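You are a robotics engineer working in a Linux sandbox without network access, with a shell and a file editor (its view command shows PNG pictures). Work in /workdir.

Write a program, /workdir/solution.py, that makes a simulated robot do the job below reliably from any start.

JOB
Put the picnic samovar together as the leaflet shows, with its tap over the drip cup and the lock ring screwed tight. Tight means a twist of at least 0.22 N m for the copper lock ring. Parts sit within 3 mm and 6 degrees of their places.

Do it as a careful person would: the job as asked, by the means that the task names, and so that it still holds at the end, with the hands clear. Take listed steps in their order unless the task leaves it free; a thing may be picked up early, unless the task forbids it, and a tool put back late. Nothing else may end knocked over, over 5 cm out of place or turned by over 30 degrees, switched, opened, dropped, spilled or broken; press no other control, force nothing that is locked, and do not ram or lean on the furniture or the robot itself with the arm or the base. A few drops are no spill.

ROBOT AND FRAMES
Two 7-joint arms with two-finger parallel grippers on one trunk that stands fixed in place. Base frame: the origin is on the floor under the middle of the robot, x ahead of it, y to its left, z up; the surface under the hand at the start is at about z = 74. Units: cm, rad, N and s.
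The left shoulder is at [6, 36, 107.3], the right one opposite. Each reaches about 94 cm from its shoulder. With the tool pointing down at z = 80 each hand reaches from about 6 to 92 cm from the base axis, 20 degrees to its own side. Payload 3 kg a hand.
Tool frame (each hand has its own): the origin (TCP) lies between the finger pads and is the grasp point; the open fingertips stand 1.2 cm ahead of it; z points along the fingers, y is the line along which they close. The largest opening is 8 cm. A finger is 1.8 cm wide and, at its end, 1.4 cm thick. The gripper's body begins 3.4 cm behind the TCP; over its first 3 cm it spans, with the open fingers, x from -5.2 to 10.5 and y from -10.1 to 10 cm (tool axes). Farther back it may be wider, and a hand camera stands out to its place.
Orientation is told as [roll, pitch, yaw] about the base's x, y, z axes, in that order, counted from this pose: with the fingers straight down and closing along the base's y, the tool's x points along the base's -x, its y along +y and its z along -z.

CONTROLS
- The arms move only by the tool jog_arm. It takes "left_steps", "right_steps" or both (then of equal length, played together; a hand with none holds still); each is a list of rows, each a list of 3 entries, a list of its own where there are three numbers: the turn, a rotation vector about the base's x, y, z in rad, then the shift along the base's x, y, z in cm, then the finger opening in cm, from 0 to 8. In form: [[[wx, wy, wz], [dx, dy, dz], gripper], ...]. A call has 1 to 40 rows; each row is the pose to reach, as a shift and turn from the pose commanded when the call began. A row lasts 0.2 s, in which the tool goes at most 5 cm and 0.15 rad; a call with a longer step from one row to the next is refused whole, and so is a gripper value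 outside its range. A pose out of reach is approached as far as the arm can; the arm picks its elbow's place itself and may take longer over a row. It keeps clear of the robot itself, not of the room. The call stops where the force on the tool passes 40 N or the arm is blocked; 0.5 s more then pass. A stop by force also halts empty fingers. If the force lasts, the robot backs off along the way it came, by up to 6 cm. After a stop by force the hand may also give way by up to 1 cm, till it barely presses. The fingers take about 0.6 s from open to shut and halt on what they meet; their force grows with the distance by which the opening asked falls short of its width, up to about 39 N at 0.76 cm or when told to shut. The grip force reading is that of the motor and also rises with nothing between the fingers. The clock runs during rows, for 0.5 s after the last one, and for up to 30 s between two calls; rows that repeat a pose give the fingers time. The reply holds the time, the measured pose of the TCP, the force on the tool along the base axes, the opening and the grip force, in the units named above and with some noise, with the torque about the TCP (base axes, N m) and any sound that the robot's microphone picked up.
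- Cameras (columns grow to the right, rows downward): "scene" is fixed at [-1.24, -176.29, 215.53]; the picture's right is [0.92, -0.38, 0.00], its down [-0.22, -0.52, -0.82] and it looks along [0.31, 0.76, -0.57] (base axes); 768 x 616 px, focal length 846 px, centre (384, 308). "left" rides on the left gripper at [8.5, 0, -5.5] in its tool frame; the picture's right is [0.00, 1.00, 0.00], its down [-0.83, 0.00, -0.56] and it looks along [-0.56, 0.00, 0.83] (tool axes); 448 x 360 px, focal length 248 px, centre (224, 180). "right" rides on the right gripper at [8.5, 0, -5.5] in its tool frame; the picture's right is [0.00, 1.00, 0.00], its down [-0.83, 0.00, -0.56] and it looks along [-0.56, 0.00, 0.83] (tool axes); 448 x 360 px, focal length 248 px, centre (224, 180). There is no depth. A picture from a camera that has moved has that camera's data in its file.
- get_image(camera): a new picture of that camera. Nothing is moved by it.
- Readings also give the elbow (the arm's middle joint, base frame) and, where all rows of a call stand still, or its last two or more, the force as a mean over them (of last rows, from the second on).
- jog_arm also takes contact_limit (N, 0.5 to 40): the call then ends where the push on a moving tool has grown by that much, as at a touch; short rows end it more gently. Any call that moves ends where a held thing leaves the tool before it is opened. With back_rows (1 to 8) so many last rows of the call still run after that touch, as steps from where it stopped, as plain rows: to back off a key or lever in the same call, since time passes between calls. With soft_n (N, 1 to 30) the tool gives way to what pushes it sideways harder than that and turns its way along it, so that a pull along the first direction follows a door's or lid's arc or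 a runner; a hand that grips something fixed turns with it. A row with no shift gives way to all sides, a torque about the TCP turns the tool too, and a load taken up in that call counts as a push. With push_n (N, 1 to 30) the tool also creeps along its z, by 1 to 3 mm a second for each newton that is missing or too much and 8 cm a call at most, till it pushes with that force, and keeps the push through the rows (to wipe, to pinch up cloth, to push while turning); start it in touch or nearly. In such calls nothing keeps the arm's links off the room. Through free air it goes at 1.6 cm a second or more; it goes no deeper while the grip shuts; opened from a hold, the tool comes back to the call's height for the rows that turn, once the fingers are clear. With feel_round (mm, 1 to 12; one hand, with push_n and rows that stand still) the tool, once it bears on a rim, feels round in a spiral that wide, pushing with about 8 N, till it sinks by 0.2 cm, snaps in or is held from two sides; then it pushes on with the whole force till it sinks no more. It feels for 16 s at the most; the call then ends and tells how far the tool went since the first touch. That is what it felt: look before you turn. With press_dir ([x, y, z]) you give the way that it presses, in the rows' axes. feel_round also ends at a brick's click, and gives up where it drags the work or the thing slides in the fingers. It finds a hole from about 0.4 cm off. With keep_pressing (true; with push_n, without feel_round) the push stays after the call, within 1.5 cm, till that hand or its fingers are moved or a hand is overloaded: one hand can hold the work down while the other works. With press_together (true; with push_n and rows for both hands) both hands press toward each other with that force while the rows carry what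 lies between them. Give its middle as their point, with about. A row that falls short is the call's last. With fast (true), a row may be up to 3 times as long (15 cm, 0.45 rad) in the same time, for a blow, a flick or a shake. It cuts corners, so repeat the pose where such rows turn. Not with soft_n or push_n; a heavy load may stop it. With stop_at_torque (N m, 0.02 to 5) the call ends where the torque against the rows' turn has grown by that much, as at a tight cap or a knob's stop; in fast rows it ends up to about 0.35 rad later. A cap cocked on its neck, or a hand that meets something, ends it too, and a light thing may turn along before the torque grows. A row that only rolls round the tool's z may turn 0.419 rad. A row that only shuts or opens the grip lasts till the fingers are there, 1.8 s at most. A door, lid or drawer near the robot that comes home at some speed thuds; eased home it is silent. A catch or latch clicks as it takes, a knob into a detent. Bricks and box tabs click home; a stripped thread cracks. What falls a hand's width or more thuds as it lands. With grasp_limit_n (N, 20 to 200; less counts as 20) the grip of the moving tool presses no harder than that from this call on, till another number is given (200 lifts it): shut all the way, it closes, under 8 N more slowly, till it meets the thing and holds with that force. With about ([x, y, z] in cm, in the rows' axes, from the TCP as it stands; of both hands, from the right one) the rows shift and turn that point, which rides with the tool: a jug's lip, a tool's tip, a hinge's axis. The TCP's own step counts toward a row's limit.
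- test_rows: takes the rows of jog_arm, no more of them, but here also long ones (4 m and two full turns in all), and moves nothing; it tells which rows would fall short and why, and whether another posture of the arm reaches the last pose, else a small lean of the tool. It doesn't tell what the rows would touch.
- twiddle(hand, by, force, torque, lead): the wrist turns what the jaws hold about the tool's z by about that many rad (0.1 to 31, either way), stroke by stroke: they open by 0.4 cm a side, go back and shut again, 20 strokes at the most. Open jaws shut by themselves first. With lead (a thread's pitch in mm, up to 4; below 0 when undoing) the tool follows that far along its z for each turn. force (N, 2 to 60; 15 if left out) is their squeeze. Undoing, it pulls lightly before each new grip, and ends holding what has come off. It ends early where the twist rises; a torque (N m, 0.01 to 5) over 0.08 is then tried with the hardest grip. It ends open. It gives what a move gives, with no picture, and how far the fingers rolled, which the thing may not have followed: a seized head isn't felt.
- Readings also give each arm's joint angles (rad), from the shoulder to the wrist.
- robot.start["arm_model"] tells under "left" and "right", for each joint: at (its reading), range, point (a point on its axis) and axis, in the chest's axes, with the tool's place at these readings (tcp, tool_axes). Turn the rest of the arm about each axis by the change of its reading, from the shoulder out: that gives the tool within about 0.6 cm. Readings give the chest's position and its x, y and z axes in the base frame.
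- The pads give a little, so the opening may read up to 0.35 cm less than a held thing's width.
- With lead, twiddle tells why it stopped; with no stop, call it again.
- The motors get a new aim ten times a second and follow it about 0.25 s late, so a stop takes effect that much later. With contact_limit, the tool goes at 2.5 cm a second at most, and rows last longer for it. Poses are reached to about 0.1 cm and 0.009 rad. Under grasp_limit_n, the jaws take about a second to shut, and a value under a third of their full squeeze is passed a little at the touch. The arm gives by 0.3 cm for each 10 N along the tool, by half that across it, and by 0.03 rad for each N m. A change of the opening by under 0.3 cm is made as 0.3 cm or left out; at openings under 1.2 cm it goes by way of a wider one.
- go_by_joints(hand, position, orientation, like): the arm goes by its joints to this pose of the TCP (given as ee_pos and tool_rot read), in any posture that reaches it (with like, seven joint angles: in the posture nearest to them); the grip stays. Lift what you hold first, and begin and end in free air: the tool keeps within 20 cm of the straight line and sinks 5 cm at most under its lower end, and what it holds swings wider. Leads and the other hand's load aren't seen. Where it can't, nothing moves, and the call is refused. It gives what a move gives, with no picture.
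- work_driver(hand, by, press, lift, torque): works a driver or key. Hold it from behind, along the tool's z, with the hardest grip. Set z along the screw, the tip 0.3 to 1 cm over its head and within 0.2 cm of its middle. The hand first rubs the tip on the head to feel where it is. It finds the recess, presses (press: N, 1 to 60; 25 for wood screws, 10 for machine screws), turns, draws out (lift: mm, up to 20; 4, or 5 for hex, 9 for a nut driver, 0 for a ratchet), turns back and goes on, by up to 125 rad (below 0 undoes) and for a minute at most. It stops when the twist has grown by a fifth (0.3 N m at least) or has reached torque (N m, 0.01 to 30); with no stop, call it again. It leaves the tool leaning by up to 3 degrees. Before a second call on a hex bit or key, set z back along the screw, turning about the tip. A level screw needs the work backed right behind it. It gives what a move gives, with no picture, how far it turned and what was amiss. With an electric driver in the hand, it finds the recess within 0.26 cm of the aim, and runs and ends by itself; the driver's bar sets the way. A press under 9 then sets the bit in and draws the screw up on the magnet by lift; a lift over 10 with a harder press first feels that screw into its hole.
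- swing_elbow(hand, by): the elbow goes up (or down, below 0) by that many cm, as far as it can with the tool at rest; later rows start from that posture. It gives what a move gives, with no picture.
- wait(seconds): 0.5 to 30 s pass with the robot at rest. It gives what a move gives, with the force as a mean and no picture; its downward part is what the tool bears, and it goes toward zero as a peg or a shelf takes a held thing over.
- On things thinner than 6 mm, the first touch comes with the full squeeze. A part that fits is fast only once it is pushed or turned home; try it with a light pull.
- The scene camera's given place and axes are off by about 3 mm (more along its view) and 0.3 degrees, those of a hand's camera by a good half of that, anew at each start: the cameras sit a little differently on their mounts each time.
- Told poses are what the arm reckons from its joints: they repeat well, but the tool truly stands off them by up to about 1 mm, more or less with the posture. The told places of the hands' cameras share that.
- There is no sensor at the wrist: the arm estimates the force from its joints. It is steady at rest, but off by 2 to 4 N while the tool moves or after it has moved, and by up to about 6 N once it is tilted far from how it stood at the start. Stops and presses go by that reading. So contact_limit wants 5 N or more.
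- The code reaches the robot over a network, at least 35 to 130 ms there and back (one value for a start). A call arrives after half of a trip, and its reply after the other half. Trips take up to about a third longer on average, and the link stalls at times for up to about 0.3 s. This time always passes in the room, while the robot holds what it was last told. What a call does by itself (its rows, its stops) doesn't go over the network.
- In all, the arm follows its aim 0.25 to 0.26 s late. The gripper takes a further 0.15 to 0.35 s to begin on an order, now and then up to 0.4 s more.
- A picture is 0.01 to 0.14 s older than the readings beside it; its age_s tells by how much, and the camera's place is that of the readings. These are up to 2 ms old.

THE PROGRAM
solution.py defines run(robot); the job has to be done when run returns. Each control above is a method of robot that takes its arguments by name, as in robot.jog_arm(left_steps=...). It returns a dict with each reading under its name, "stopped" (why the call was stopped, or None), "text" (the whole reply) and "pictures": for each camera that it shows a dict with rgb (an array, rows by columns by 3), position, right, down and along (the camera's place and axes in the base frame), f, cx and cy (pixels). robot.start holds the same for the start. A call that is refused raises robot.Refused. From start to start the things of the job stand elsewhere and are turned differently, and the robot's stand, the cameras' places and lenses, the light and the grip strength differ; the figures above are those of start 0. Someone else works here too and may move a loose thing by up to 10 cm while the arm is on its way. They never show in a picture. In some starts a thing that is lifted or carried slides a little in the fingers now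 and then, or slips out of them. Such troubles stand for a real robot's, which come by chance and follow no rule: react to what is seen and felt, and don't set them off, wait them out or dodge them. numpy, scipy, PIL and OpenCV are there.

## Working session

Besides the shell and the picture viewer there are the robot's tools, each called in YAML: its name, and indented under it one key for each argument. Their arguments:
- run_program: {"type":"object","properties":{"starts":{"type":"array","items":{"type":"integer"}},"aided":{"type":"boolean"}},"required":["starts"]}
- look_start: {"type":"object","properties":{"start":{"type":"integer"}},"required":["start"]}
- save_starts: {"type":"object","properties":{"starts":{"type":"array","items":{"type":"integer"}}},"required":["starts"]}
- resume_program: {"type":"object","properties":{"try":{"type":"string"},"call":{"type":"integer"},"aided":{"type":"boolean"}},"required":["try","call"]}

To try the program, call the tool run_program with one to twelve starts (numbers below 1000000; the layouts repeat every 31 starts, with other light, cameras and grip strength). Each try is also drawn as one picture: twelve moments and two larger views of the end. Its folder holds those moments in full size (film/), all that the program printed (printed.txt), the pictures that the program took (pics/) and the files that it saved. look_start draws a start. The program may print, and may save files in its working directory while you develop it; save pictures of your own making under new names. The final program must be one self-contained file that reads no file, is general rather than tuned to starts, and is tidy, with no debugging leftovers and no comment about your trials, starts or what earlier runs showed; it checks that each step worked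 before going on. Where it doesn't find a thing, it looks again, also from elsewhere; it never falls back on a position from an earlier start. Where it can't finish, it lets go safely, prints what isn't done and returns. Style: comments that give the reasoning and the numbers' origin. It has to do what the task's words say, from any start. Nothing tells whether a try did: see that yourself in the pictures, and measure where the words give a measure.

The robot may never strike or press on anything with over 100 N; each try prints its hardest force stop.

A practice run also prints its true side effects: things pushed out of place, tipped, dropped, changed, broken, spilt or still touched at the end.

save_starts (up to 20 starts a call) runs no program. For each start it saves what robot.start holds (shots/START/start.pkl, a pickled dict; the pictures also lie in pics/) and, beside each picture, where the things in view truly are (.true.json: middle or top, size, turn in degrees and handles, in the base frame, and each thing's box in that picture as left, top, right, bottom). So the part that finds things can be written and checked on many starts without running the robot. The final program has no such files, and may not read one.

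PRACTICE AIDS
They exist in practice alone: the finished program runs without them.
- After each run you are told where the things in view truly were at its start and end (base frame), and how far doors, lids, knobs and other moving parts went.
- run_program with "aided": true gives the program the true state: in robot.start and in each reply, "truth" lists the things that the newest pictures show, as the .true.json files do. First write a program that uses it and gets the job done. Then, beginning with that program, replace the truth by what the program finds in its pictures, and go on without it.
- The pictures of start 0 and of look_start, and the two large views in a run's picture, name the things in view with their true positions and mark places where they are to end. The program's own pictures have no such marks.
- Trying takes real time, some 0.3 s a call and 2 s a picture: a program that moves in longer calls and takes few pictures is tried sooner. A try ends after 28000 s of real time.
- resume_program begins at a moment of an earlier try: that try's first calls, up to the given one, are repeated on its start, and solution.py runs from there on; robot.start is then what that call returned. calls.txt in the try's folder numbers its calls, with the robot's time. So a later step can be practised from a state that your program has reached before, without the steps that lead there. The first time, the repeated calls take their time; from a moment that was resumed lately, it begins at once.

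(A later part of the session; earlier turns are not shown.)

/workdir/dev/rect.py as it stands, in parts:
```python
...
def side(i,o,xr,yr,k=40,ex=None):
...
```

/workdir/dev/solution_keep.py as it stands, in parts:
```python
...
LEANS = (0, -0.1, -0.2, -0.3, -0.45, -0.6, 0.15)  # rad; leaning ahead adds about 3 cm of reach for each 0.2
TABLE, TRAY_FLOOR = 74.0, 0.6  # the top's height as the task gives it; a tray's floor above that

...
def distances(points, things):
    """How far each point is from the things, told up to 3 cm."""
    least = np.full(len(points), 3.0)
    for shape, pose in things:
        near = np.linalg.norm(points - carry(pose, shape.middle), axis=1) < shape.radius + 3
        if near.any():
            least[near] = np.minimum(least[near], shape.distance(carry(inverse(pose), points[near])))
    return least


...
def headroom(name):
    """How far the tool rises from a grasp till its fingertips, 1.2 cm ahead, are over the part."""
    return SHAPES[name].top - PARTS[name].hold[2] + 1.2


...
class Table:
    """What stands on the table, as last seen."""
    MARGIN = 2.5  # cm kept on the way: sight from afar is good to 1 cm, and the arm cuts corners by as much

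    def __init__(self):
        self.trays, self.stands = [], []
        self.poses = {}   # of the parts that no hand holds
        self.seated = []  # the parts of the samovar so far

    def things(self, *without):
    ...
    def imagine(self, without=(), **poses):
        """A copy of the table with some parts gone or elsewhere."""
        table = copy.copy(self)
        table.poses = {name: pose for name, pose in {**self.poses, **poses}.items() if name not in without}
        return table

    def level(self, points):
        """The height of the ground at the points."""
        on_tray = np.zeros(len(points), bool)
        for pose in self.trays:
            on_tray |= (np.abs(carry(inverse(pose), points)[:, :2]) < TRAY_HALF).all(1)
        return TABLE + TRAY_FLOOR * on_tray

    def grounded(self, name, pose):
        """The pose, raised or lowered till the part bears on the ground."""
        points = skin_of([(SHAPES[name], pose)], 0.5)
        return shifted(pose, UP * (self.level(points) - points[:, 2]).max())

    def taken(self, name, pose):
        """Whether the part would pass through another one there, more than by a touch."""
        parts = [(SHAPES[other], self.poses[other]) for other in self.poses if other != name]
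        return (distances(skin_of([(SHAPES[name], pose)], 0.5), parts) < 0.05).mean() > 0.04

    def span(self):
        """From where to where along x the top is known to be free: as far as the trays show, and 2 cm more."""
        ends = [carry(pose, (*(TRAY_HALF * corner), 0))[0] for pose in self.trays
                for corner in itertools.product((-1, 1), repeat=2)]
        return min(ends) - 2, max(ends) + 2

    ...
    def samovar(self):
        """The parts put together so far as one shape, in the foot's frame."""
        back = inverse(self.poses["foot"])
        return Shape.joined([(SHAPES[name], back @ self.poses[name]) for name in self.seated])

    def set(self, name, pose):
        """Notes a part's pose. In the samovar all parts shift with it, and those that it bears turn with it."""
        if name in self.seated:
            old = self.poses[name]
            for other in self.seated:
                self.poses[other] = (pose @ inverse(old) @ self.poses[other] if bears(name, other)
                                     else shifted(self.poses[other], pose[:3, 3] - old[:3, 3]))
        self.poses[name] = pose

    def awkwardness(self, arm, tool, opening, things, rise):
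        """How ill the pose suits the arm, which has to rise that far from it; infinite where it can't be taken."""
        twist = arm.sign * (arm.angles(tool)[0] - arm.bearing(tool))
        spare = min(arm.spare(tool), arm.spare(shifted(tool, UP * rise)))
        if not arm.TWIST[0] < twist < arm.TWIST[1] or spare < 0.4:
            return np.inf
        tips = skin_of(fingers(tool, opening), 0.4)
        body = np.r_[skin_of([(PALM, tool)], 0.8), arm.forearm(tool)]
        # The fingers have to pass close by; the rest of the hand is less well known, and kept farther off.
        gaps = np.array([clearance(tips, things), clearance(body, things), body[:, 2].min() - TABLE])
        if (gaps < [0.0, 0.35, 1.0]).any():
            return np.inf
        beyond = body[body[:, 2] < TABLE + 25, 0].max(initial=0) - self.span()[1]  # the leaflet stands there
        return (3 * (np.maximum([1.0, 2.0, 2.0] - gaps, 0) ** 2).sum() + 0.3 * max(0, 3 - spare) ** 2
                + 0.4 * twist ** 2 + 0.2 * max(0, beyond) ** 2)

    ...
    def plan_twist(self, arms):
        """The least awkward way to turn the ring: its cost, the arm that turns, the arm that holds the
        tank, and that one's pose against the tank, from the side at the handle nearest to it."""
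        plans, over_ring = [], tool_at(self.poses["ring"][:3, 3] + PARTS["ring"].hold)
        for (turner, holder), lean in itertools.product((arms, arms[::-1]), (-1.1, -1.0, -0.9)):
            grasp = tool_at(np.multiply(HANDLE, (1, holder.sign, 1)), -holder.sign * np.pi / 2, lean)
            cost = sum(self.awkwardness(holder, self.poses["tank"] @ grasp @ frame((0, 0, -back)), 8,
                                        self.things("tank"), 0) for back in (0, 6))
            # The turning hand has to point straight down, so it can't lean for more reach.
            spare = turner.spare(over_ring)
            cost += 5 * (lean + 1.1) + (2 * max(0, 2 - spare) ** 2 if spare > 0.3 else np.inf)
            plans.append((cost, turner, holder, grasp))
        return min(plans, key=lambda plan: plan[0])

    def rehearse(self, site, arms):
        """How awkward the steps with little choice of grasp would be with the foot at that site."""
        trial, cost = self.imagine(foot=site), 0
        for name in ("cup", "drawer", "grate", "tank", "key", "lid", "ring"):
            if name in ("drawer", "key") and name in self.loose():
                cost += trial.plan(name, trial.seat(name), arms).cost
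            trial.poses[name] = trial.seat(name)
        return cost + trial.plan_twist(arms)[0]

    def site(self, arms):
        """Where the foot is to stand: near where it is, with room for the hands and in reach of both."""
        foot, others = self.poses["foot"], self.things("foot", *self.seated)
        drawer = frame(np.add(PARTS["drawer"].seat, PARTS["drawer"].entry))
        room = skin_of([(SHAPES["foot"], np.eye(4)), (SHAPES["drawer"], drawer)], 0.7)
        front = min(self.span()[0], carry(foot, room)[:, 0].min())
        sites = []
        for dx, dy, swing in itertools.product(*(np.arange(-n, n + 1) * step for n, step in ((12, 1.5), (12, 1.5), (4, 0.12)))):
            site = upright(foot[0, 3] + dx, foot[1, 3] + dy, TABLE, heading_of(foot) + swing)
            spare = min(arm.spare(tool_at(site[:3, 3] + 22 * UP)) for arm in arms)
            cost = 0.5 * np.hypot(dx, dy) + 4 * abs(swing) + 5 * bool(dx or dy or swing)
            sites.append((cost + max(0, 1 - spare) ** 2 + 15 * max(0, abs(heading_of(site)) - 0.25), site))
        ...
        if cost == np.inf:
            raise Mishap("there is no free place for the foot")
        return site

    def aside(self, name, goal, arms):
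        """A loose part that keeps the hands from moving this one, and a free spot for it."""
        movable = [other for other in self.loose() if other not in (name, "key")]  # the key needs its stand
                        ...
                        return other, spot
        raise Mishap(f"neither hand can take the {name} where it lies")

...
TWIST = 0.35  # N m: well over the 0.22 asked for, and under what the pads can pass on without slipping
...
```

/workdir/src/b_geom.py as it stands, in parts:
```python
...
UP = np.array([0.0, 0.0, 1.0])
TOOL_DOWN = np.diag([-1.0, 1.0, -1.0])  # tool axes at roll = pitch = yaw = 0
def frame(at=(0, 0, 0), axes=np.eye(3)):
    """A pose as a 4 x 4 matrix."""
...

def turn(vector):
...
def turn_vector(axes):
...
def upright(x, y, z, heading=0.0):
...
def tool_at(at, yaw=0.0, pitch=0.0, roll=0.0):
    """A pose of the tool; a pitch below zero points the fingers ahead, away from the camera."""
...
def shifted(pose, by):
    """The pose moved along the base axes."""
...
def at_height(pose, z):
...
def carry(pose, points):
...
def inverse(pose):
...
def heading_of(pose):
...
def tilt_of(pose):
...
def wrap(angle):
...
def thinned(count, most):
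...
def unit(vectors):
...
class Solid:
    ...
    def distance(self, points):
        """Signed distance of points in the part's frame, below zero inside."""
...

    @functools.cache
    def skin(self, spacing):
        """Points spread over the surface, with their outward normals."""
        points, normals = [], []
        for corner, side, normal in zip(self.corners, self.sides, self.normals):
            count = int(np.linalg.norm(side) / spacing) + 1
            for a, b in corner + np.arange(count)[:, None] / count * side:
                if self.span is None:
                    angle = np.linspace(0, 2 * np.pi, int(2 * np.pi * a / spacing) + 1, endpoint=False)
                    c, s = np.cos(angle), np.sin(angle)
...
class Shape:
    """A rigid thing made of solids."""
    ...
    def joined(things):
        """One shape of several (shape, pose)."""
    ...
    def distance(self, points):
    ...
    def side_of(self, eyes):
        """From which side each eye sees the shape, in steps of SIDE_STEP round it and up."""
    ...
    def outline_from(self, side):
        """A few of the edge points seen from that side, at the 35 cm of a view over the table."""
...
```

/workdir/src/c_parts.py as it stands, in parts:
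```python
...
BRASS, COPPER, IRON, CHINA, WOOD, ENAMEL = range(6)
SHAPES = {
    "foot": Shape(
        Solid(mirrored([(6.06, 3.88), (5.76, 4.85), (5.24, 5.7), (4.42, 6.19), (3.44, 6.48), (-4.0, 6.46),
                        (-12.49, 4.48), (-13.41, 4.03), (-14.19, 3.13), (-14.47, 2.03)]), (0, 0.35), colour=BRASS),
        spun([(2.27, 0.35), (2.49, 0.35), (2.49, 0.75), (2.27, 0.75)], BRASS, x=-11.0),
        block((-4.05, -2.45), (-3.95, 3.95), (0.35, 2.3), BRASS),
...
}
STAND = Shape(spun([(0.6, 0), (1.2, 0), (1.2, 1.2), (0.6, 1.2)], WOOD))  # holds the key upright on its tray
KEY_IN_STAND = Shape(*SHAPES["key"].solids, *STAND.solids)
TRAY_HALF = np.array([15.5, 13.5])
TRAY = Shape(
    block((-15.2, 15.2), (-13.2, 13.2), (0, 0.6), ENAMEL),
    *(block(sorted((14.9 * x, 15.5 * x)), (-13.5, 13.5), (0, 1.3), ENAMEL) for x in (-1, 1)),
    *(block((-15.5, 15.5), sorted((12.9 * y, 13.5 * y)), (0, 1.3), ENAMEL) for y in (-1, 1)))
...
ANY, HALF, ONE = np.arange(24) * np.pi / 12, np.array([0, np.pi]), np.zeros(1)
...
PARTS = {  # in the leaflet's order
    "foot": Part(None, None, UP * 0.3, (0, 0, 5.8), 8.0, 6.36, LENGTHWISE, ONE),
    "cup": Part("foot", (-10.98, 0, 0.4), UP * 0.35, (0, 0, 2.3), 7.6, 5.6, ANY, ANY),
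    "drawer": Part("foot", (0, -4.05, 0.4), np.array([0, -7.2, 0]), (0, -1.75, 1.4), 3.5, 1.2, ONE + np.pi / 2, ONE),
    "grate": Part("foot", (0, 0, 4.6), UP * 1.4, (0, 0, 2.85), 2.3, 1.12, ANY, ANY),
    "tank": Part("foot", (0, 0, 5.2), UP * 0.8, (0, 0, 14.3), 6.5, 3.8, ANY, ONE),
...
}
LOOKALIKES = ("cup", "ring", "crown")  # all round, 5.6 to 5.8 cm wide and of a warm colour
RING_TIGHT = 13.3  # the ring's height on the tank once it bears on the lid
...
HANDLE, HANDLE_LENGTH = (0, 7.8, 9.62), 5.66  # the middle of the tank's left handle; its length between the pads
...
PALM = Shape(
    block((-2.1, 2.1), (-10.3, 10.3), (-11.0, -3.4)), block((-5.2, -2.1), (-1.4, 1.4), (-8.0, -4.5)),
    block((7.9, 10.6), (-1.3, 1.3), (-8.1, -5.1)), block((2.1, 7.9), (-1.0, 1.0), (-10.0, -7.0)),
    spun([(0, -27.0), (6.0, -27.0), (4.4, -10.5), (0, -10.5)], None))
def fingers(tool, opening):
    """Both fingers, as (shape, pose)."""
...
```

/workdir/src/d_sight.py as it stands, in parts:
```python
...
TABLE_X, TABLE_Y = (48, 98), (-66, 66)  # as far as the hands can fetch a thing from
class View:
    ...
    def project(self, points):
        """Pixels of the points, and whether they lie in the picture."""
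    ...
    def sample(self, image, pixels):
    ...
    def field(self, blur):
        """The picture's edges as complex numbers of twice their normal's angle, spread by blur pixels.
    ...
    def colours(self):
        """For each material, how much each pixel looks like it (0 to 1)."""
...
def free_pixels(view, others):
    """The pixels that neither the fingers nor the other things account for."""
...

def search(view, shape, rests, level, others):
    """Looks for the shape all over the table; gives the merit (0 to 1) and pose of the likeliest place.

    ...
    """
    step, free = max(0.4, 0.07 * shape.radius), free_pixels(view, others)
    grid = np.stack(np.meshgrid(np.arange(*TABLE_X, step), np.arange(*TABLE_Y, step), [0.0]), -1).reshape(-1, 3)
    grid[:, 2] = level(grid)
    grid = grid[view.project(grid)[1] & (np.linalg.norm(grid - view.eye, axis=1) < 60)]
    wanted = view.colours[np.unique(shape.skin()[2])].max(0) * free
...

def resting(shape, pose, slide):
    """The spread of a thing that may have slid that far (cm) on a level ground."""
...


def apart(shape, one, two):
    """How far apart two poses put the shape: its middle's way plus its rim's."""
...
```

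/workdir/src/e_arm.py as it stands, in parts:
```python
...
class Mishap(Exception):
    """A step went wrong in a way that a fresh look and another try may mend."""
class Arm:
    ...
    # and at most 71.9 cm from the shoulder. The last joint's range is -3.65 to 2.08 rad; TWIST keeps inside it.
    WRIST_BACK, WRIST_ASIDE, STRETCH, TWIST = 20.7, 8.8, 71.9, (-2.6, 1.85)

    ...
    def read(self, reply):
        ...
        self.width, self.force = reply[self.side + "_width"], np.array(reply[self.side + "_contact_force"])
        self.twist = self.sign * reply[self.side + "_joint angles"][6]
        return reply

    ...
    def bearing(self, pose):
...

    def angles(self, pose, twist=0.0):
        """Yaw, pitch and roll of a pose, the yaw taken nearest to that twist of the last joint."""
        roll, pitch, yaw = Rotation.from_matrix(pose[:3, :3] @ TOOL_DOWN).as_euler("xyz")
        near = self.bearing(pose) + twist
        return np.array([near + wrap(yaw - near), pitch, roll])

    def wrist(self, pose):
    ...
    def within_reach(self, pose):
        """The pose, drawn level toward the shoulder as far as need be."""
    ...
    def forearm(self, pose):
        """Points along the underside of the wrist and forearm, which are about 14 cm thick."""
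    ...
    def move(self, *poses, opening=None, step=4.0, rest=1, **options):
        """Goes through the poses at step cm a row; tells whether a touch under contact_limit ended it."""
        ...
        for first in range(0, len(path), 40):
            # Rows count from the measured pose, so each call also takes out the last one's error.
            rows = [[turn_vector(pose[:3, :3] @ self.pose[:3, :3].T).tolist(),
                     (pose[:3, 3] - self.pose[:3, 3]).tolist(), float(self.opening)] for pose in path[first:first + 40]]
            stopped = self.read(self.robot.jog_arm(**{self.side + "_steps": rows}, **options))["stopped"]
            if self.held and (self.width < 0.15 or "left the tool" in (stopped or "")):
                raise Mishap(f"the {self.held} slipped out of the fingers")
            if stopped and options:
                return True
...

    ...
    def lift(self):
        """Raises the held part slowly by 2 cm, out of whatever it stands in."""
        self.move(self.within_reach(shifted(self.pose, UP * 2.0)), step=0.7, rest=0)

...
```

```bash
cd /workdir && cp -r src dev/src_ctx4 && python3 - <<'E'
p='src/b_geom.py'; s=open(p).read()
s=s.replace('''    @functools.cache
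    def skin(self, spacing=0.5):
        """Points spread over the surface, their normals and their materials."""''','''    @functools.cache
    def sketch_from(self, side):
        """The same as one array, with an equal count of points from every side."""
        outline = np.array(self.outline_from(side))
        return outline[:, np.linspace(0, outline.shape[1] - 1, 64).astype(int)]

    @functools.cache
    def skin(self, spacing=0.5):
        """Points spread over the surface, their normals and their materials."""''')
open(p,'w').write(s)

p='src/c_parts.py'; s=open(p).read()
s=s.replace("(0, 1.3), ENAMEL","(0, 1.4), ENAMEL")
s=s.replace('''LOOKALIKES = (''','''# Where a part that has fallen over can be pinched: the point, the width there, and the yaw of the closing
# line against the part, which also turns the point; None where any yaw will do.
WAISTS = {
    "cup": [((0, 0, 2.0), 5.62, None)],
    "drawer": [((-1.6, 0, 1.0), 1.18, np.pi / 2), ((1.5, 0, 0.9), 4.24, np.pi / 2), ((5.3, 0, 0.9), 4.24, np.pi / 2)],
    "grate": [((0, 0, 2.0), 1.12, None), ((0, 0, 0.25), 5.2, None)],
    "tank": [((0, 0, 14.5), 3.8, None)],
    "key": [((0, 0, 3.9), 2.46, 0)],
    "lid": [((0, 0, 2.1), 4.95, None), ((0, 3.57, 0.6), 3.25, None), ((0, -3.57, 0.6), 3.25, None)],
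    "ring": [((0, 0, 0.6), 5.55, None)],
    "crown": [((0, 0, 2.6), 5.76, None)],
    "pot": [((0, 0, 5.6), 4.43, None), ((0, 0, 3.1), 7.36, None)],
    "cover": [((0, 0, 2.2), 1.32, None), ((0, 0, 0.75), 4.45, None)],
}
LOOKALIKES = (''')
s=s.replace('''STAND = Shape(''','''FOOT_BODY = Shape(*SHAPES["foot"].solids[2:])  # without the plate, on which a fallen part may lie
STAND = Shape(''')
open(p,'w').write(s)

p='src/d_sight.py'; s=open(p).read()
s=s.replace('''def search(view, shape, rests, level, others):''','''def table_grid(step, level):
    grid = np.stack(np.meshgrid(np.arange(*TABLE_X, step), np.arange(*TABLE_Y, step), [0.0]), -1).reshape(-1, 3)
    return grid + UP * level(grid)[:, None]


def search(view, shape, rests, level, others):''')
s=s.replace('''    grid = np.stack(np.meshgrid(np.arange(*TABLE_X, step), np.arange(*TABLE_Y, step), [0.0]), -1).reshape(-1, 3)
    grid[:, 2] = level(grid)
    grid = grid[view''','''    grid = table_grid(step, level)
    grid = grid[view''')
s=s.replace('''def resting(shape, pose, slide):''','''def stray_places(views, shape, level, others):
    """Places, the likeliest first, where the views show the shape's colours and no known thing."""
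    grid, colour, count = table_grid(1.0, level) + UP * 0.35 * shape.radius, 0, 0
    for view in views:
        free = free_pixels(view, others)
        stray = view.colours[np.unique(shape.skin()[2])].max(0) * free
        pixels, inside = view.project(grid)
        seen = inside & view.sample(free, pixels) & (np.linalg.norm(grid - view.eye, axis=1) < 70)
        # Blurred over a third of the shape's radius, which is 6 pixels a cm from a lookout.
        colour = colour + seen * np.sqrt(view.sample(gaussian_filter(stray, 2 * shape.radius), pixels))
        count = count + seen
    rating, places = colour / (count + 0.5), []
    for k in np.argsort(-rating)[:(rating > 0.2).sum()]:
        if all(np.linalg.norm(grid[k] - place) > 1.5 * shape.radius for place in places):
            places.append(grid[k])
    return places


def tumbled(views, shape, place, level, others):
    """A few poses in which the shape may lie near the place, turned in whatever way.

    Random poses each climb toward a better match of colour and edges, and the worse ones drop out round by round.
    """
    random, frees = np.random.default_rng(0), [free_pixels(view, others) for view in views]
    skin, _, materials = (column[thinned(len(column), 64)] for column in shape.skin())

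    def rate_all(axes, middles, blur):
        def placed(points):
            return (points - shape.middle) @ axes.transpose(0, 2, 1) + middles[:, None]

        body = placed(skin)
        rating = -0.3 * len(views) * np.maximum(level(middles) - 0.3 - body[..., 2].min(1), 0)  # sunk in the ground
        for view, free in zip(views, frees):
            pixels, inside = view.project(body)
            u, v = np.moveaxis(np.clip(np.rint(pixels), 0, view.size - 1).astype(int), -1, 0)
            rating += np.where(inside & free[v, u], view.colours[materials, v, u], 0.3).mean(1)
            eyes = ((view.eye - middles)[:, None] @ axes)[:, 0] + shape.middle
            sides, which = np.unique(shape.side_of(eyes), axis=0, return_inverse=True)
            points, ways = np.stack([shape.sketch_from(tuple(side)) for side in sides], 1)[:, which.ravel()]
            pixels, inside = view.project(placed(points))
            du, dv = np.moveaxis(unit(view.project(placed(points + 0.1 * ways))[0] - pixels), -1, 0)
            match = (view.sample(view.field(blur), pixels) * (dv + 1j * du) ** 2).real
            rating += 1.5 * np.where(inside & view.sample(free, pixels), match, 0.1).mean(1)
        return rating

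    count = 600 if shape.round else 3000  # which puts a start within about 0.2 rad of any pose
    axes = Rotation.from_quat(random.normal(size=(count, 4))).as_matrix()
    middles = place + 0.2 * shape.radius * random.normal(size=(count, 3))
    for stride, blur, tries, keep in ((0.15, 6, 12, count // 4), (0.07, 4, 24, count // 12), (0.03, 2, 48, count)):
        rating = rate_all(axes, middles, blur)
        for _ in range(tries):
            steps = stride * random.normal(size=(len(axes), 6)) * random.random((len(axes), 1))
            turned, moved = turn(2 * steps[:, 3:]) @ axes, middles + shape.radius * steps[:, :3]
            new = rate_all(turned, moved, blur)
            up = new > rating
            axes[up], middles[up], rating[up] = turned[up], moved[up], new[up]
        best = np.argsort(-rating)[:keep]
        axes, middles = axes[best], middles[best]
    poses = []
    for pose in (frame(middle - turned @ shape.middle, turned) for turned, middle in zip(axes, middles)):
        if len(poses) < 8 and all(apart(shape, pose, other) > 0.3 * shape.radius for other in poses):
            poses.append(pose)
    return poses


def resting(shape, pose, slide):''')
open(p,'w').write(s)

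p='src/e_arm.py'; s=open(p).read()
s=s.replace("(-2.6, 1.85)","(-3.3, 1.85)")
s=s.replace('''        self.twist = self.sign * reply[self.side + "_joint angles"][6]
''','')
s=s.replace('''    def angles(self, pose, twist=0.0):
        """Yaw, pitch and roll of a pose, the yaw taken nearest to that twist of the last joint."""
        roll, pitch, yaw = Rotation.from_matrix(pose[:3, :3] @ TOOL_DOWN).as_euler("xyz")
        near = self.bearing(pose) + twist
        return np.array([near + wrap(yaw - near), pitch, roll])
''','''    def angles(self, pose):
        """Yaw, pitch and roll of a pose, the yaw taken within the last joint's range."""
        roll, pitch, yaw = Rotation.from_matrix(pose[:3, :3] @ TOOL_DOWN).as_euler("xyz")
        near = self.bearing(pose) + self.sign * np.mean(self.TWIST)
        return np.array([near + wrap(yaw - near), pitch, roll])

    def line(self, one, two, spacing=1.0):
        """Poses from one to the other, that many cm apart; 12 cm count for a rad, about the hand's own size."""
        start, swing, way = self.angles(one), self.angles(two) - self.angles(one), (two - one)[:3, 3]
        count = int(max(np.linalg.norm(way[:2]), 12 * np.abs(swing).max()) / spacing) + 2
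        return [tool_at(one[:3, 3] + share * way, *(start + share * swing)) for share in np.linspace(0, 1, count)]

    def rows(self, poses):
        """Rows count from the measured pose, so each call also takes out the last one's error."""
        return {self.side + "_steps": [[turn_vector(pose[:3, :3] @ self.pose[:3, :3].T).tolist(),
                                        (pose[:3, 3] - self.pose[:3, 3]).tolist(), float(self.opening)]
                                       for pose in poses]}

    def can_follow(self, *poses):
        """Whether the joints allow a way through the poses; with a steeply leaning tool, reach alone doesn't tell."""
        way = [pose for one, two in zip((self.pose, *poses), poses) for pose in self.line(one, two, 10)[1:]]
        return "fall short" not in self.robot.test_rows(**self.rows(way))["text"]
''')
s=s.replace('''            # Rows count from the measured pose, so each call also takes out the last one's error.
            rows = [[turn_vector(pose[:3, :3] @ self.pose[:3, :3].T).tolist(),
                     (pose[:3, 3] - self.pose[:3, 3]).tolist(), float(self.opening)] for pose in path[first:first + 40]]
            stopped = self.read(self.robot.jog_arm(**{self.side + "_steps": rows}, **options))["stopped"]
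            if self.held and (self.width < 0.15 or "left the tool" in (stopped or "")):
                raise Mishap(f"the {self.held} slipped out of the fingers")
''','''            stopped = self.read(self.robot.jog_arm(**self.rows(path[first:first + 40]), **options))["stopped"]
            if self.held and (self.width < 0.15 or "left the tool" in (stopped or "")):
                lost, self.held = self.held, None
                raise Mishap(f"the {lost} slipped out of the fingers")
''')
s=s.replace('''        """Raises the held part slowly by 2 cm, out of whatever it stands in."""
        self.move(self.within_reach(shifted(self.pose, UP * 2.0)), step=0.7, rest=0)''','''        """Raises the held part slowly, out of whatever it stands in: the key's stand is 1.2 cm deep."""
        self.move(self.within_reach(shifted(self.pose, UP * 1.5)), step=0.7, rest=0)''')
open(p,'w').write(s)
E
cat > src/f_table.py <<'E'
# ---------------------------------------------------------------- the table

LEANS = (0, -0.1, -0.2, -0.3, -0.45, -0.6, 0.15)  # rad; leaning ahead adds about 3 cm of reach for each 0.2
TABLE, TRAY_FLOOR = 74.0, 0.6  # the top's height as the task gives it; a tray's floor above that
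TOPPLED = 0.15  # rad of tilt from which a part no longer suits its usual grasp

# grasp: the tool's pose against the part. back: the way in which it comes from, for each cm of height.
# opening, width: of the fingers, round the part and on it. goal: the pose that the part is to get.
Plan = collections.namedtuple("Plan", "cost arm grasp back opening width goal", defaults=[None] * 6)
NO_PLAN = Plan(np.inf)


def skin_of(things, spacing):
    return np.concatenate([carry(pose, shape.skin(spacing)[0]) for shape, pose in things])


def distances(points, things):
    """How far each point is from the things, told up to 3 cm."""
    least = np.full(len(points), 3.0)
    for shape, pose in things:
        near = np.linalg.norm(points - carry(pose, shape.middle), axis=1) < shape.radius + 3
        if near.any():
            least[near] = np.minimum(least[near], shape.distance(carry(inverse(pose), points[near])))
    return least


def clearance(points, things):
    return distances(points, things).min()


def lowest(things):
    return skin_of(things, 0.4)[:, 2].min()


def headroom(name, pose, tool):
    """How far the tool rises from a grasp till its fingertips, 1.2 cm ahead, are over the part."""
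    return skin_of([(SHAPES[name], pose)], 0.4)[:, 2].max() - tool[2, 3] + 1.2


def bears(lower, upper):
    return upper is not None and (upper == lower or bears(lower, PARTS[upper].on))


class Table:
    """What stands on the table, as last seen."""

    def __init__(self):
        self.trays, self.stands = [], []
        self.poses = {}   # of the parts that no hand holds
        self.seated = []  # the parts of the samovar so far

    def things(self, *without):
        return ([(TRAY, pose) for pose in self.trays] + [(STAND, pose) for pose in self.stands]
                + [(SHAPES[name], pose) for name, pose in self.poses.items() if name not in without])

    def loose(self):
        return [name for name in self.poses if name not in self.seated]

    def middle(self, name):
        return carry(self.poses[name], SHAPES[name].middle)

    def toppled(self, name):
        return tilt_of(self.poses[name]) > TOPPLED

    def imagine(self, without=(), **poses):
        """A copy of the table with some parts gone or elsewhere."""
        table = copy.copy(self)
        table.poses = {name: pose for name, pose in {**self.poses, **poses}.items() if name not in without}
        return table

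    def on_tray(self, points, inset=0.0):
        inside = [(np.abs(carry(inverse(pose), points)[:, :2]) < TRAY_HALF - inset).all(1) for pose in self.trays]
        return np.any([np.zeros(len(points), bool), *inside], 0)

    def level(self, points):
        """The height of the ground at the points."""
        return TABLE + TRAY_FLOOR * self.on_tray(points)

    def grounded(self, name, pose):
        """The pose, raised or lowered till the part bears on the ground."""
        points = skin_of([(SHAPES[name], pose)], 0.5)
        return shifted(pose, UP * (self.level(points) - points[:, 2]).max())

    def taken(self, name, pose):
        """Whether the part would pass through another one there, more than by a touch."""
        parts = [(SHAPES[other], self.poses[other]) for other in self.poses if other != name]
        return (distances(skin_of([(SHAPES[name], pose)], 0.5), parts) < 0.05).mean() > 0.04

    def span(self):
        """From where to where along x the top is known to be free: as far as the trays show, and 2 cm more."""
        ends = [carry(pose, (*(TRAY_HALF * corner), 0))[0] for pose in self.trays
                for corner in itertools.product((-1, 1), repeat=2)]
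        return min(ends) - 2, max(ends) + 2

    def relief(self):
        """A function that tells, for points, the height of the highest thing within 2 cm.

        Sight from afar is good to 1 cm, and the arm cuts corners by as much."""
        origin, cell = np.array([0, -100]), 0.5
        heights = np.full((260, 400), TABLE, np.float32)

        def cells(points):
            return tuple(np.clip((points[:, :2] - origin) / cell, 0, np.array(heights.shape) - 1).astype(int).T)

        for thing in self.things():
            points = skin_of([thing], 0.5)
            np.maximum.at(heights, cells(points), points[:, 2])
        heights = cv2.dilate(heights, cv2.getStructuringElement(cv2.MORPH_ELLIPSE, (9, 9)))
        return lambda points: heights[cells(points)]

    def seat(self, name):
        """Where a part belongs. The tank may sit a little askew on the foot; what it bears goes by the two's mean."""
        part, heading = PARTS[name], heading_of(self.poses["foot"])
        if part.on != "foot":
            heading += wrap(heading_of(self.poses["tank"]) - heading) / 2
        return upright(*carry(self.poses[part.on], part.seat), heading)

    def off_seat(self, name):
        """A part's pose against its seat, less those turns that change nothing."""
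        off, alike = inverse(self.seat(name)) @ self.poses[name], PARTS[name].alike
        spin = heading_of(off) if SHAPES[name].round else alike[np.abs(wrap(heading_of(off) - alike)).argmin()]
        return off @ upright(0, 0, 0, -spin)

    def in_seat(self, name):
        """The task allows 0.3 cm and 6 degrees; a part that has gone into its seat has less than half that play."""
        off = self.off_seat(name)
        return np.linalg.norm(off[:3, 3]) < 0.35 and tilt_of(off) < 0.07

    def samovar(self):
        """The parts put together so far as one shape, in the foot's frame."""
        back = inverse(self.poses["foot"])
        return Shape.joined([(SHAPES[name], back @ self.poses[name]) for name in self.seated])

    def set(self, name, pose):
        """Notes a part's pose. In the samovar all parts shift with it, and those that it bears turn with it."""
        if name in self.seated:
            old = self.poses[name]
            for other in self.seated:
                self.poses[other] = (pose @ inverse(old) @ self.poses[other] if bears(name, other)
                                     else shifted(self.poses[other], pose[:3, 3] - old[:3, 3]))
        self.poses[name] = pose

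    # ------------------------------------------------------------ ways and grasps

    def route(self, arm, goal, opening):
        """A way for the hand over all things. A load is kept low, and goes round other parts where that is lower."""
        line, relief = arm.line(arm.pose, goal), self.relief()
        shares, slope = np.linspace(0, 1, len(line)), 1.5 if arm.held else 0.3
        across = unit(np.cross(UP, (goal - arm.pose)[:3, 3]))
        # Heights are known to 0.3 cm; the palm's and the forearm's own sizes less well.
        tips = carry(inverse(arm.pose), skin_of(arm.things()[1:] + fingers(arm.pose, opening), 1.0))
        palm, margin = PALM.skin(1.0)[0], 1.2 if arm.held else 2.5

        def need(pose):
            groups = (carry(pose, tips), margin), (np.r_[carry(pose, palm), arm.forearm(pose)], 2.5)
            return pose[2, 3] + max((relief(points) - points[:, 2]).max() + gap for points, gap in groups)

        ways = []
        for bow in (0, 4, -4, 8, -8, 12, -12)[:7 if arm.held and len(line) > 12 else 1]:
            way = [shifted(pose, across * bow * np.sin(np.pi * share)) for pose, share in zip(line, shares)]
            for _ in range(2):  # drawing a pose within reach may bring it over other things
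                needs = np.array([need(pose) for pose in way])
                needs[[0, -1]] = np.maximum(needs[[0, -1]], [arm.pose[2, 3], goal[2, 3]])
                heights = (needs - slope * len(way) * np.abs(shares[:, None] - shares)).max(1)
                way = [arm.within_reach(at_height(pose, z)) for pose, z in zip(way, heights)]
            ahead = np.array([pose[0, 3] for pose in way])
            # Near the top's edge a part that slips would end on the floor.
            risk = np.maximum(self.span()[0] + 8 - ahead, ahead + 10 - self.span()[1]).clip(0).mean() if arm.held else 0
            ways.append((heights.mean() + 0.06 * abs(bow) + risk, way))
        return min(ways, key=lambda entry: entry[0])[1]

    def awkwardness(self, arm, tool, opening, things, rise):
        """How ill the pose suits the arm, which has to rise that far from it; infinite where it can't be taken."""
        twist = arm.sign * (arm.angles(tool)[0] - arm.bearing(tool))
        spare = min(arm.spare(tool), arm.spare(shifted(tool, UP * rise)))
        if not arm.TWIST[0] < twist < arm.TWIST[1] or spare < 0.4:
            return np.inf
        tips = skin_of(fingers(tool, opening), 0.4)
        body = np.r_[skin_of([(PALM, tool)], 0.8), arm.forearm(tool)]
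        # The fingers have to pass close by; the rest of the hand is less well known, and kept farther off.
        gaps = np.array([clearance(tips, things), clearance(body, things), body[:, 2].min() - TABLE])
        if (gaps < [0.0, 0.35, 1.0]).any():
            return np.inf
        beyond = body[body[:, 2] < TABLE + 25, 0].max(initial=0) - self.span()[1]  # the leaflet stands there
        return (3 * (np.maximum([1.0, 2.0, 2.0] - gaps, 0) ** 2).sum() + 0.3 * max(0, 3 - spare) ** 2
                + 0.4 * twist ** 2 + 0.2 * max(0, beyond) ** 2)

    def plan(self, name, goal, arms):
        """The least awkward way to move a part to the goal; with no goal, to set it upright on a tray."""
        if self.toppled(name):
            plans = itertools.islice(self.toppled_plans(name, goal, arms), 6)
            return min(plans, key=lambda plan: plan.cost, default=NO_PLAN)
        plan = self.standing_plan(name, goal, arms)
        return plan if plan.arm else self.standing_plan(name, goal, arms, cramped=True)

    def standing_plan(self, name, goal, arms, cramped=False):
        """Where it is cramped, the fingers open less and take the drawer higher up, over a tray's rim."""
        part, pose, others = PARTS[name], self.poses[name], self.things(name)
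        stops = [goal] if part.entry[2] else [goal, goal @ frame(part.entry)]
        opening, best = min(part.opening, part.width + 0.9) if cramped else part.opening, NO_PLAN
        for lean, cant, arm in itertools.product(LEANS, part.cants, arms):
            toll = 4 * abs(lean) + 12 * lean ** 2
            if toll > best.cost:
                continue
            # A lean lowers a corner of the 1.8 cm wide fingertips; the grasp rises by as much.
            rise = 0.9 * abs(np.sin(lean)) - 1.2 * (1 - np.cos(lean)) + 0.6 * (cramped and name == "drawer")
            grasps = [upright(*(part.hold + UP * rise), yaw) @ frame(axes=turn([cant, 0, 0])) @ tool_at(0, 0, lean)
                      for yaw in part.closing]
            picks = [self.awkwardness(arm, pose @ grasp, opening, self.things(), 3) for grasp in grasps]
            if toll + min(picks) >= best.cost:
                continue
            puts = [sum(self.awkwardness(arm, stop @ grasp, opening, others, part.entry[2] + 3) for stop in stops)
                    for grasp in grasps]
            for (i, one), (j, two) in itertools.product(enumerate(part.closing), repeat=2):
                cost = toll + picks[i] + puts[j]
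                if cost < best.cost and np.abs(wrap(two - one - part.alike)).min() < 1e-6:
                    best = Plan(cost, arm, grasps[i], UP, opening, part.width, goal @ upright(0, 0, 0, two - one))
        return best

    def toppled_grasps(self, name):
        """Grasps of a toppled part from above, with the closing line about level: (grasp, its pitch, width)."""
        pose, pitches = self.poses[name], np.arange(-24, 24) * np.pi / 24
        level = np.arctan2(pose[2, 1], pose[2, 0]) + ANY[:12]
        for (point, width, yaws), cant, flip in itertools.product(WAISTS[name], PARTS[name].cants, HALF):
            for yaw, pitch in itertools.product(level if yaws is None else [yaws], pitches):
                waist = pose @ upright(0, 0, 0, yaw) @ frame(point, turn([cant, 0, 0])) @ tool_at(0, flip, pitch)
                if abs(waist[2, 1]) < 0.35 and waist[2, 2] < -0.5:
                    # The hand rises till its fingertips clear the ground, as long as the waist stays on the pads.
                    tips = skin_of(fingers(waist, width + 1.3), 0.4)
                    least = max(0, (self.level(tips) + 0.1 - tips[:, 2]).max())
                    for rise in (least, least + 0.5):
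                        if rise * abs(waist[2, 0]) < 0.6 and rise * abs(waist[2, 2]) < 0.85:
                            yield inverse(pose) @ shifted(waist, UP * rise), pitch, width

    def toppled_plans(self, name, goal, arms):
        """Ways to take a toppled part with the hand leaning one way and to put it with the hand leaning the other.

        The hand can swing by about 1.5 rad. A part that needs more is let go as near upright as can be."""
        pose, shape, ways = self.poses[name], SHAPES[name], []
        for grasp, pitch, width in self.toppled_grasps(name):
            for lean in [pitch] if goal is not None else [pitch, -0.3, -0.45, -0.6, -0.8, 0.7, 0.85, 1.0, 1.15]:
                tool, lack = tool_at(0, 0, lean), abs(wrap(pitch - lean))
                floor = lowest([(shape, tool @ inverse(grasp)), *fingers(tool, width)])
                if abs(lean) < 1.4 and lack < max(0.1, tilt_of(pose) - 0.9) and (
                        goal is not None or lowest([(PALM, tool)]) > floor + 0.6):
                    toll = 20 * lack + 4 * (lean ** 2 + np.arccos(-(pose @ grasp)[2, 2]) ** 2)
                    ways.append((toll, grasp, lean, width, floor))
        for (toll, grasp, lean, width, floor), arm in itertools.product(sorted(ways, key=lambda way: way[0]), arms):
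            tool, opening = pose @ grasp, min(width + 1.3, 8)
            back, room = tool[:3, 2] / tool[2, 2], headroom(name, pose, tool)
            cost = toll + self.awkwardness(arm, tool, opening, self.things(), 2)
            over = [shifted(tool, back * room * share) for share in (0.3, 0.6, 1)]
            if cost == np.inf or any(self.awkwardness(arm, o, opening, self.things(), 0) == np.inf for o in over):
                continue
            if not arm.can_follow(over[-1], tool):
                continue
            if goal is None:
                ends = self.set_downs(name, grasp, lean, floor, arm.angles(tool)[0])
            else:
                ends = [goal @ upright(0, 0, 0, spin) for spin in PARTS[name].alike]
            rated = ((self.awkwardness(arm, end @ grasp, opening, self.things(name), 5), end) for end in ends)
            for put, end in itertools.islice((entry for entry in rated if entry[0] < 30), 3):
                if arm.can_follow(over[-1], tool, *(shifted(p, UP * 5) for p in (tool, end @ grasp)), end @ grasp):
                    yield Plan(cost + put, arm, grasp, back, opening, width, end)
                    break

    def set_downs(self, name, grasp, lean, floor, yaw):
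        """Poses on the trays for a part in a leaning hand, those first that ask the least way and turn."""
        options = itertools.product(self.places(name)[:30], np.arange(-5, 7) * np.pi / 6)
        for place, swing in sorted(options, key=lambda option: np.linalg.norm(option[0] - self.poses[name][:3, 3])
                                   + 5 * abs(option[1])):
            pose = tool_at(0, yaw + swing, lean) @ inverse(grasp)
            pose = shifted(pose, place - (*pose[:2, 3], floor))
            if self.roomy(name, pose):
                yield pose

    def places(self, name):
        """Bare places on the trays' floors, those nearest to a part first."""
        grid = [(x, y, TRAY_FLOOR) for x in np.arange(-10, 11, 2.5) for y in np.arange(-9, 10, 3)]
        places = np.concatenate([carry(tray, grid) for tray in self.trays])
        places = places[distances(places + UP, [t for t in self.things(name) if t[0] is not TRAY]) >= 3]
        return sorted(places, key=lambda place: np.linalg.norm(place - self.poses[name][:3, 3]))

    def roomy(self, name, pose):
        """Whether a part would be within a tray's rim there, with room for the fingers all round it."""
        points = skin_of([(SHAPES[name], pose)], 0.7)
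        return (self.on_tray(points[points[:, 2] < TABLE + 2.5], 1.5).all()
                and clearance(points, [thing for thing in self.things(name) if thing[0] is not TRAY]) > 1.8)

    def aside(self, name, goal, arms):
        """A loose part that keeps the hands from moving this one, and a free spot for it."""
        # The key needs its stand; of the others, the large ones are left standing where that will do.
        gone = {other for other in self.loose() if other not in (name, "key") and not self.toppled(other)}
        if self.imagine(gone).plan(name, goal, arms).arm:
            for other in sorted(gone, key=lambda other: -SHAPES[other].radius):
                if self.imagine(gone - {other}).plan(name, goal, arms).arm:
                    gone.remove(other)
            for other in sorted(gone, key=lambda other: SHAPES[other].radius):
                spots = (frame(place, self.poses[other][:3, :3]) for place in self.places(other))
                for spot in itertools.islice((spot for spot in spots if self.roomy(other, spot)), 40):
                    if (self.plan(other, spot, arms).arm
                            and self.imagine(gone - {other}, **{other: spot}).plan(name, goal, arms).arm):
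                        return other, spot
        raise Mishap(f"neither hand can take the {name} where it lies")

    def plan_twist(self, arms):
        """The least awkward way to turn the ring: its cost, the arm that turns, the arm that holds the
        tank, and that one's pose against the tank, from the side at the handle nearest to it."""
        plans, over_ring = [], tool_at(self.poses["ring"][:3, 3] + PARTS["ring"].hold)
        for (turner, holder), lean in itertools.product((arms, arms[::-1]), (-1.1, -1.0, -0.9)):
            grasp = tool_at(np.multiply(HANDLE, (1, holder.sign, 1)), -holder.sign * np.pi / 2, lean)
            cost = sum(self.awkwardness(holder, self.poses["tank"] @ grasp @ frame((0, 0, -back)), 8,
                                        self.things("tank"), 0) for back in (0, 6))
            # The turning hand has to point straight down, so it can't lean for more reach.
            spare = turner.spare(over_ring)
            cost += 5 * (lean + 1.1) + (2 * max(0, 2 - spare) ** 2 if spare > 0.3 else np.inf)
            plans.append((cost, turner, holder, grasp))
        return min(plans, key=lambda plan: plan[0])

    def rehearse(self, site, arms):
        """How awkward the steps with little choice of grasp would be with the foot at that site."""
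        trial, cost = self.imagine(foot=site), 0
        for name in ("cup", "drawer", "grate", "tank", "key", "lid", "ring"):
            if name in ("drawer", "key") and name in self.loose() and not self.toppled(name):
                cost += trial.standing_plan(name, trial.seat(name), arms).cost
            trial.poses[name] = trial.seat(name)
        return cost + trial.plan_twist(arms)[0]

    def site(self, arms):
        """Where the foot is to stand: near where it is, with room for the hands and in reach of both."""
        foot, others = self.poses["foot"], self.things("foot", *self.seated)
        drawer = frame(np.add(PARTS["drawer"].seat, PARTS["drawer"].entry))
        room = skin_of([(SHAPES["foot"], np.eye(4)), (SHAPES["drawer"], drawer)], 0.7)
        front, sites = min(self.span()[0], carry(foot, room)[:, 0].min()), []
        for dx, dy, swing in itertools.product(*[np.arange(-12, 13) * 1.5] * 2, np.arange(-4, 5) * 0.12):
            site = upright(foot[0, 3] + dx, foot[1, 3] + dy, TABLE, heading_of(foot) + swing)
            spare = min(arm.spare(tool_at(site[:3, 3] + 22 * UP)) for arm in arms)
            cost = 0.5 * np.hypot(dx, dy) + 4 * abs(swing) + 5 * bool(dx or dy or swing)
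            sites.append((cost + max(0, 1 - spare) ** 2 + 15 * max(0, abs(heading_of(site)) - 0.25), site))
        rehearsed = []
        for cost, site in sorted(sites, key=lambda entry: entry[0]):
            points = carry(site, room)
            if points[:, 0].min() >= front - 1e-6 and clearance(points, others) > 1.3:
                rehearsed.append((cost + self.rehearse(site, arms), site))
                if sum(entry[0] < np.inf for entry in rehearsed) == 20 or len(rehearsed) == 300:
                    break
        cost, site = min(rehearsed, key=lambda entry: entry[0], default=(np.inf, None))
        if cost == np.inf:
            raise Mishap("there is no free place for the foot")
        return site


E
```

```text
(no output)
```

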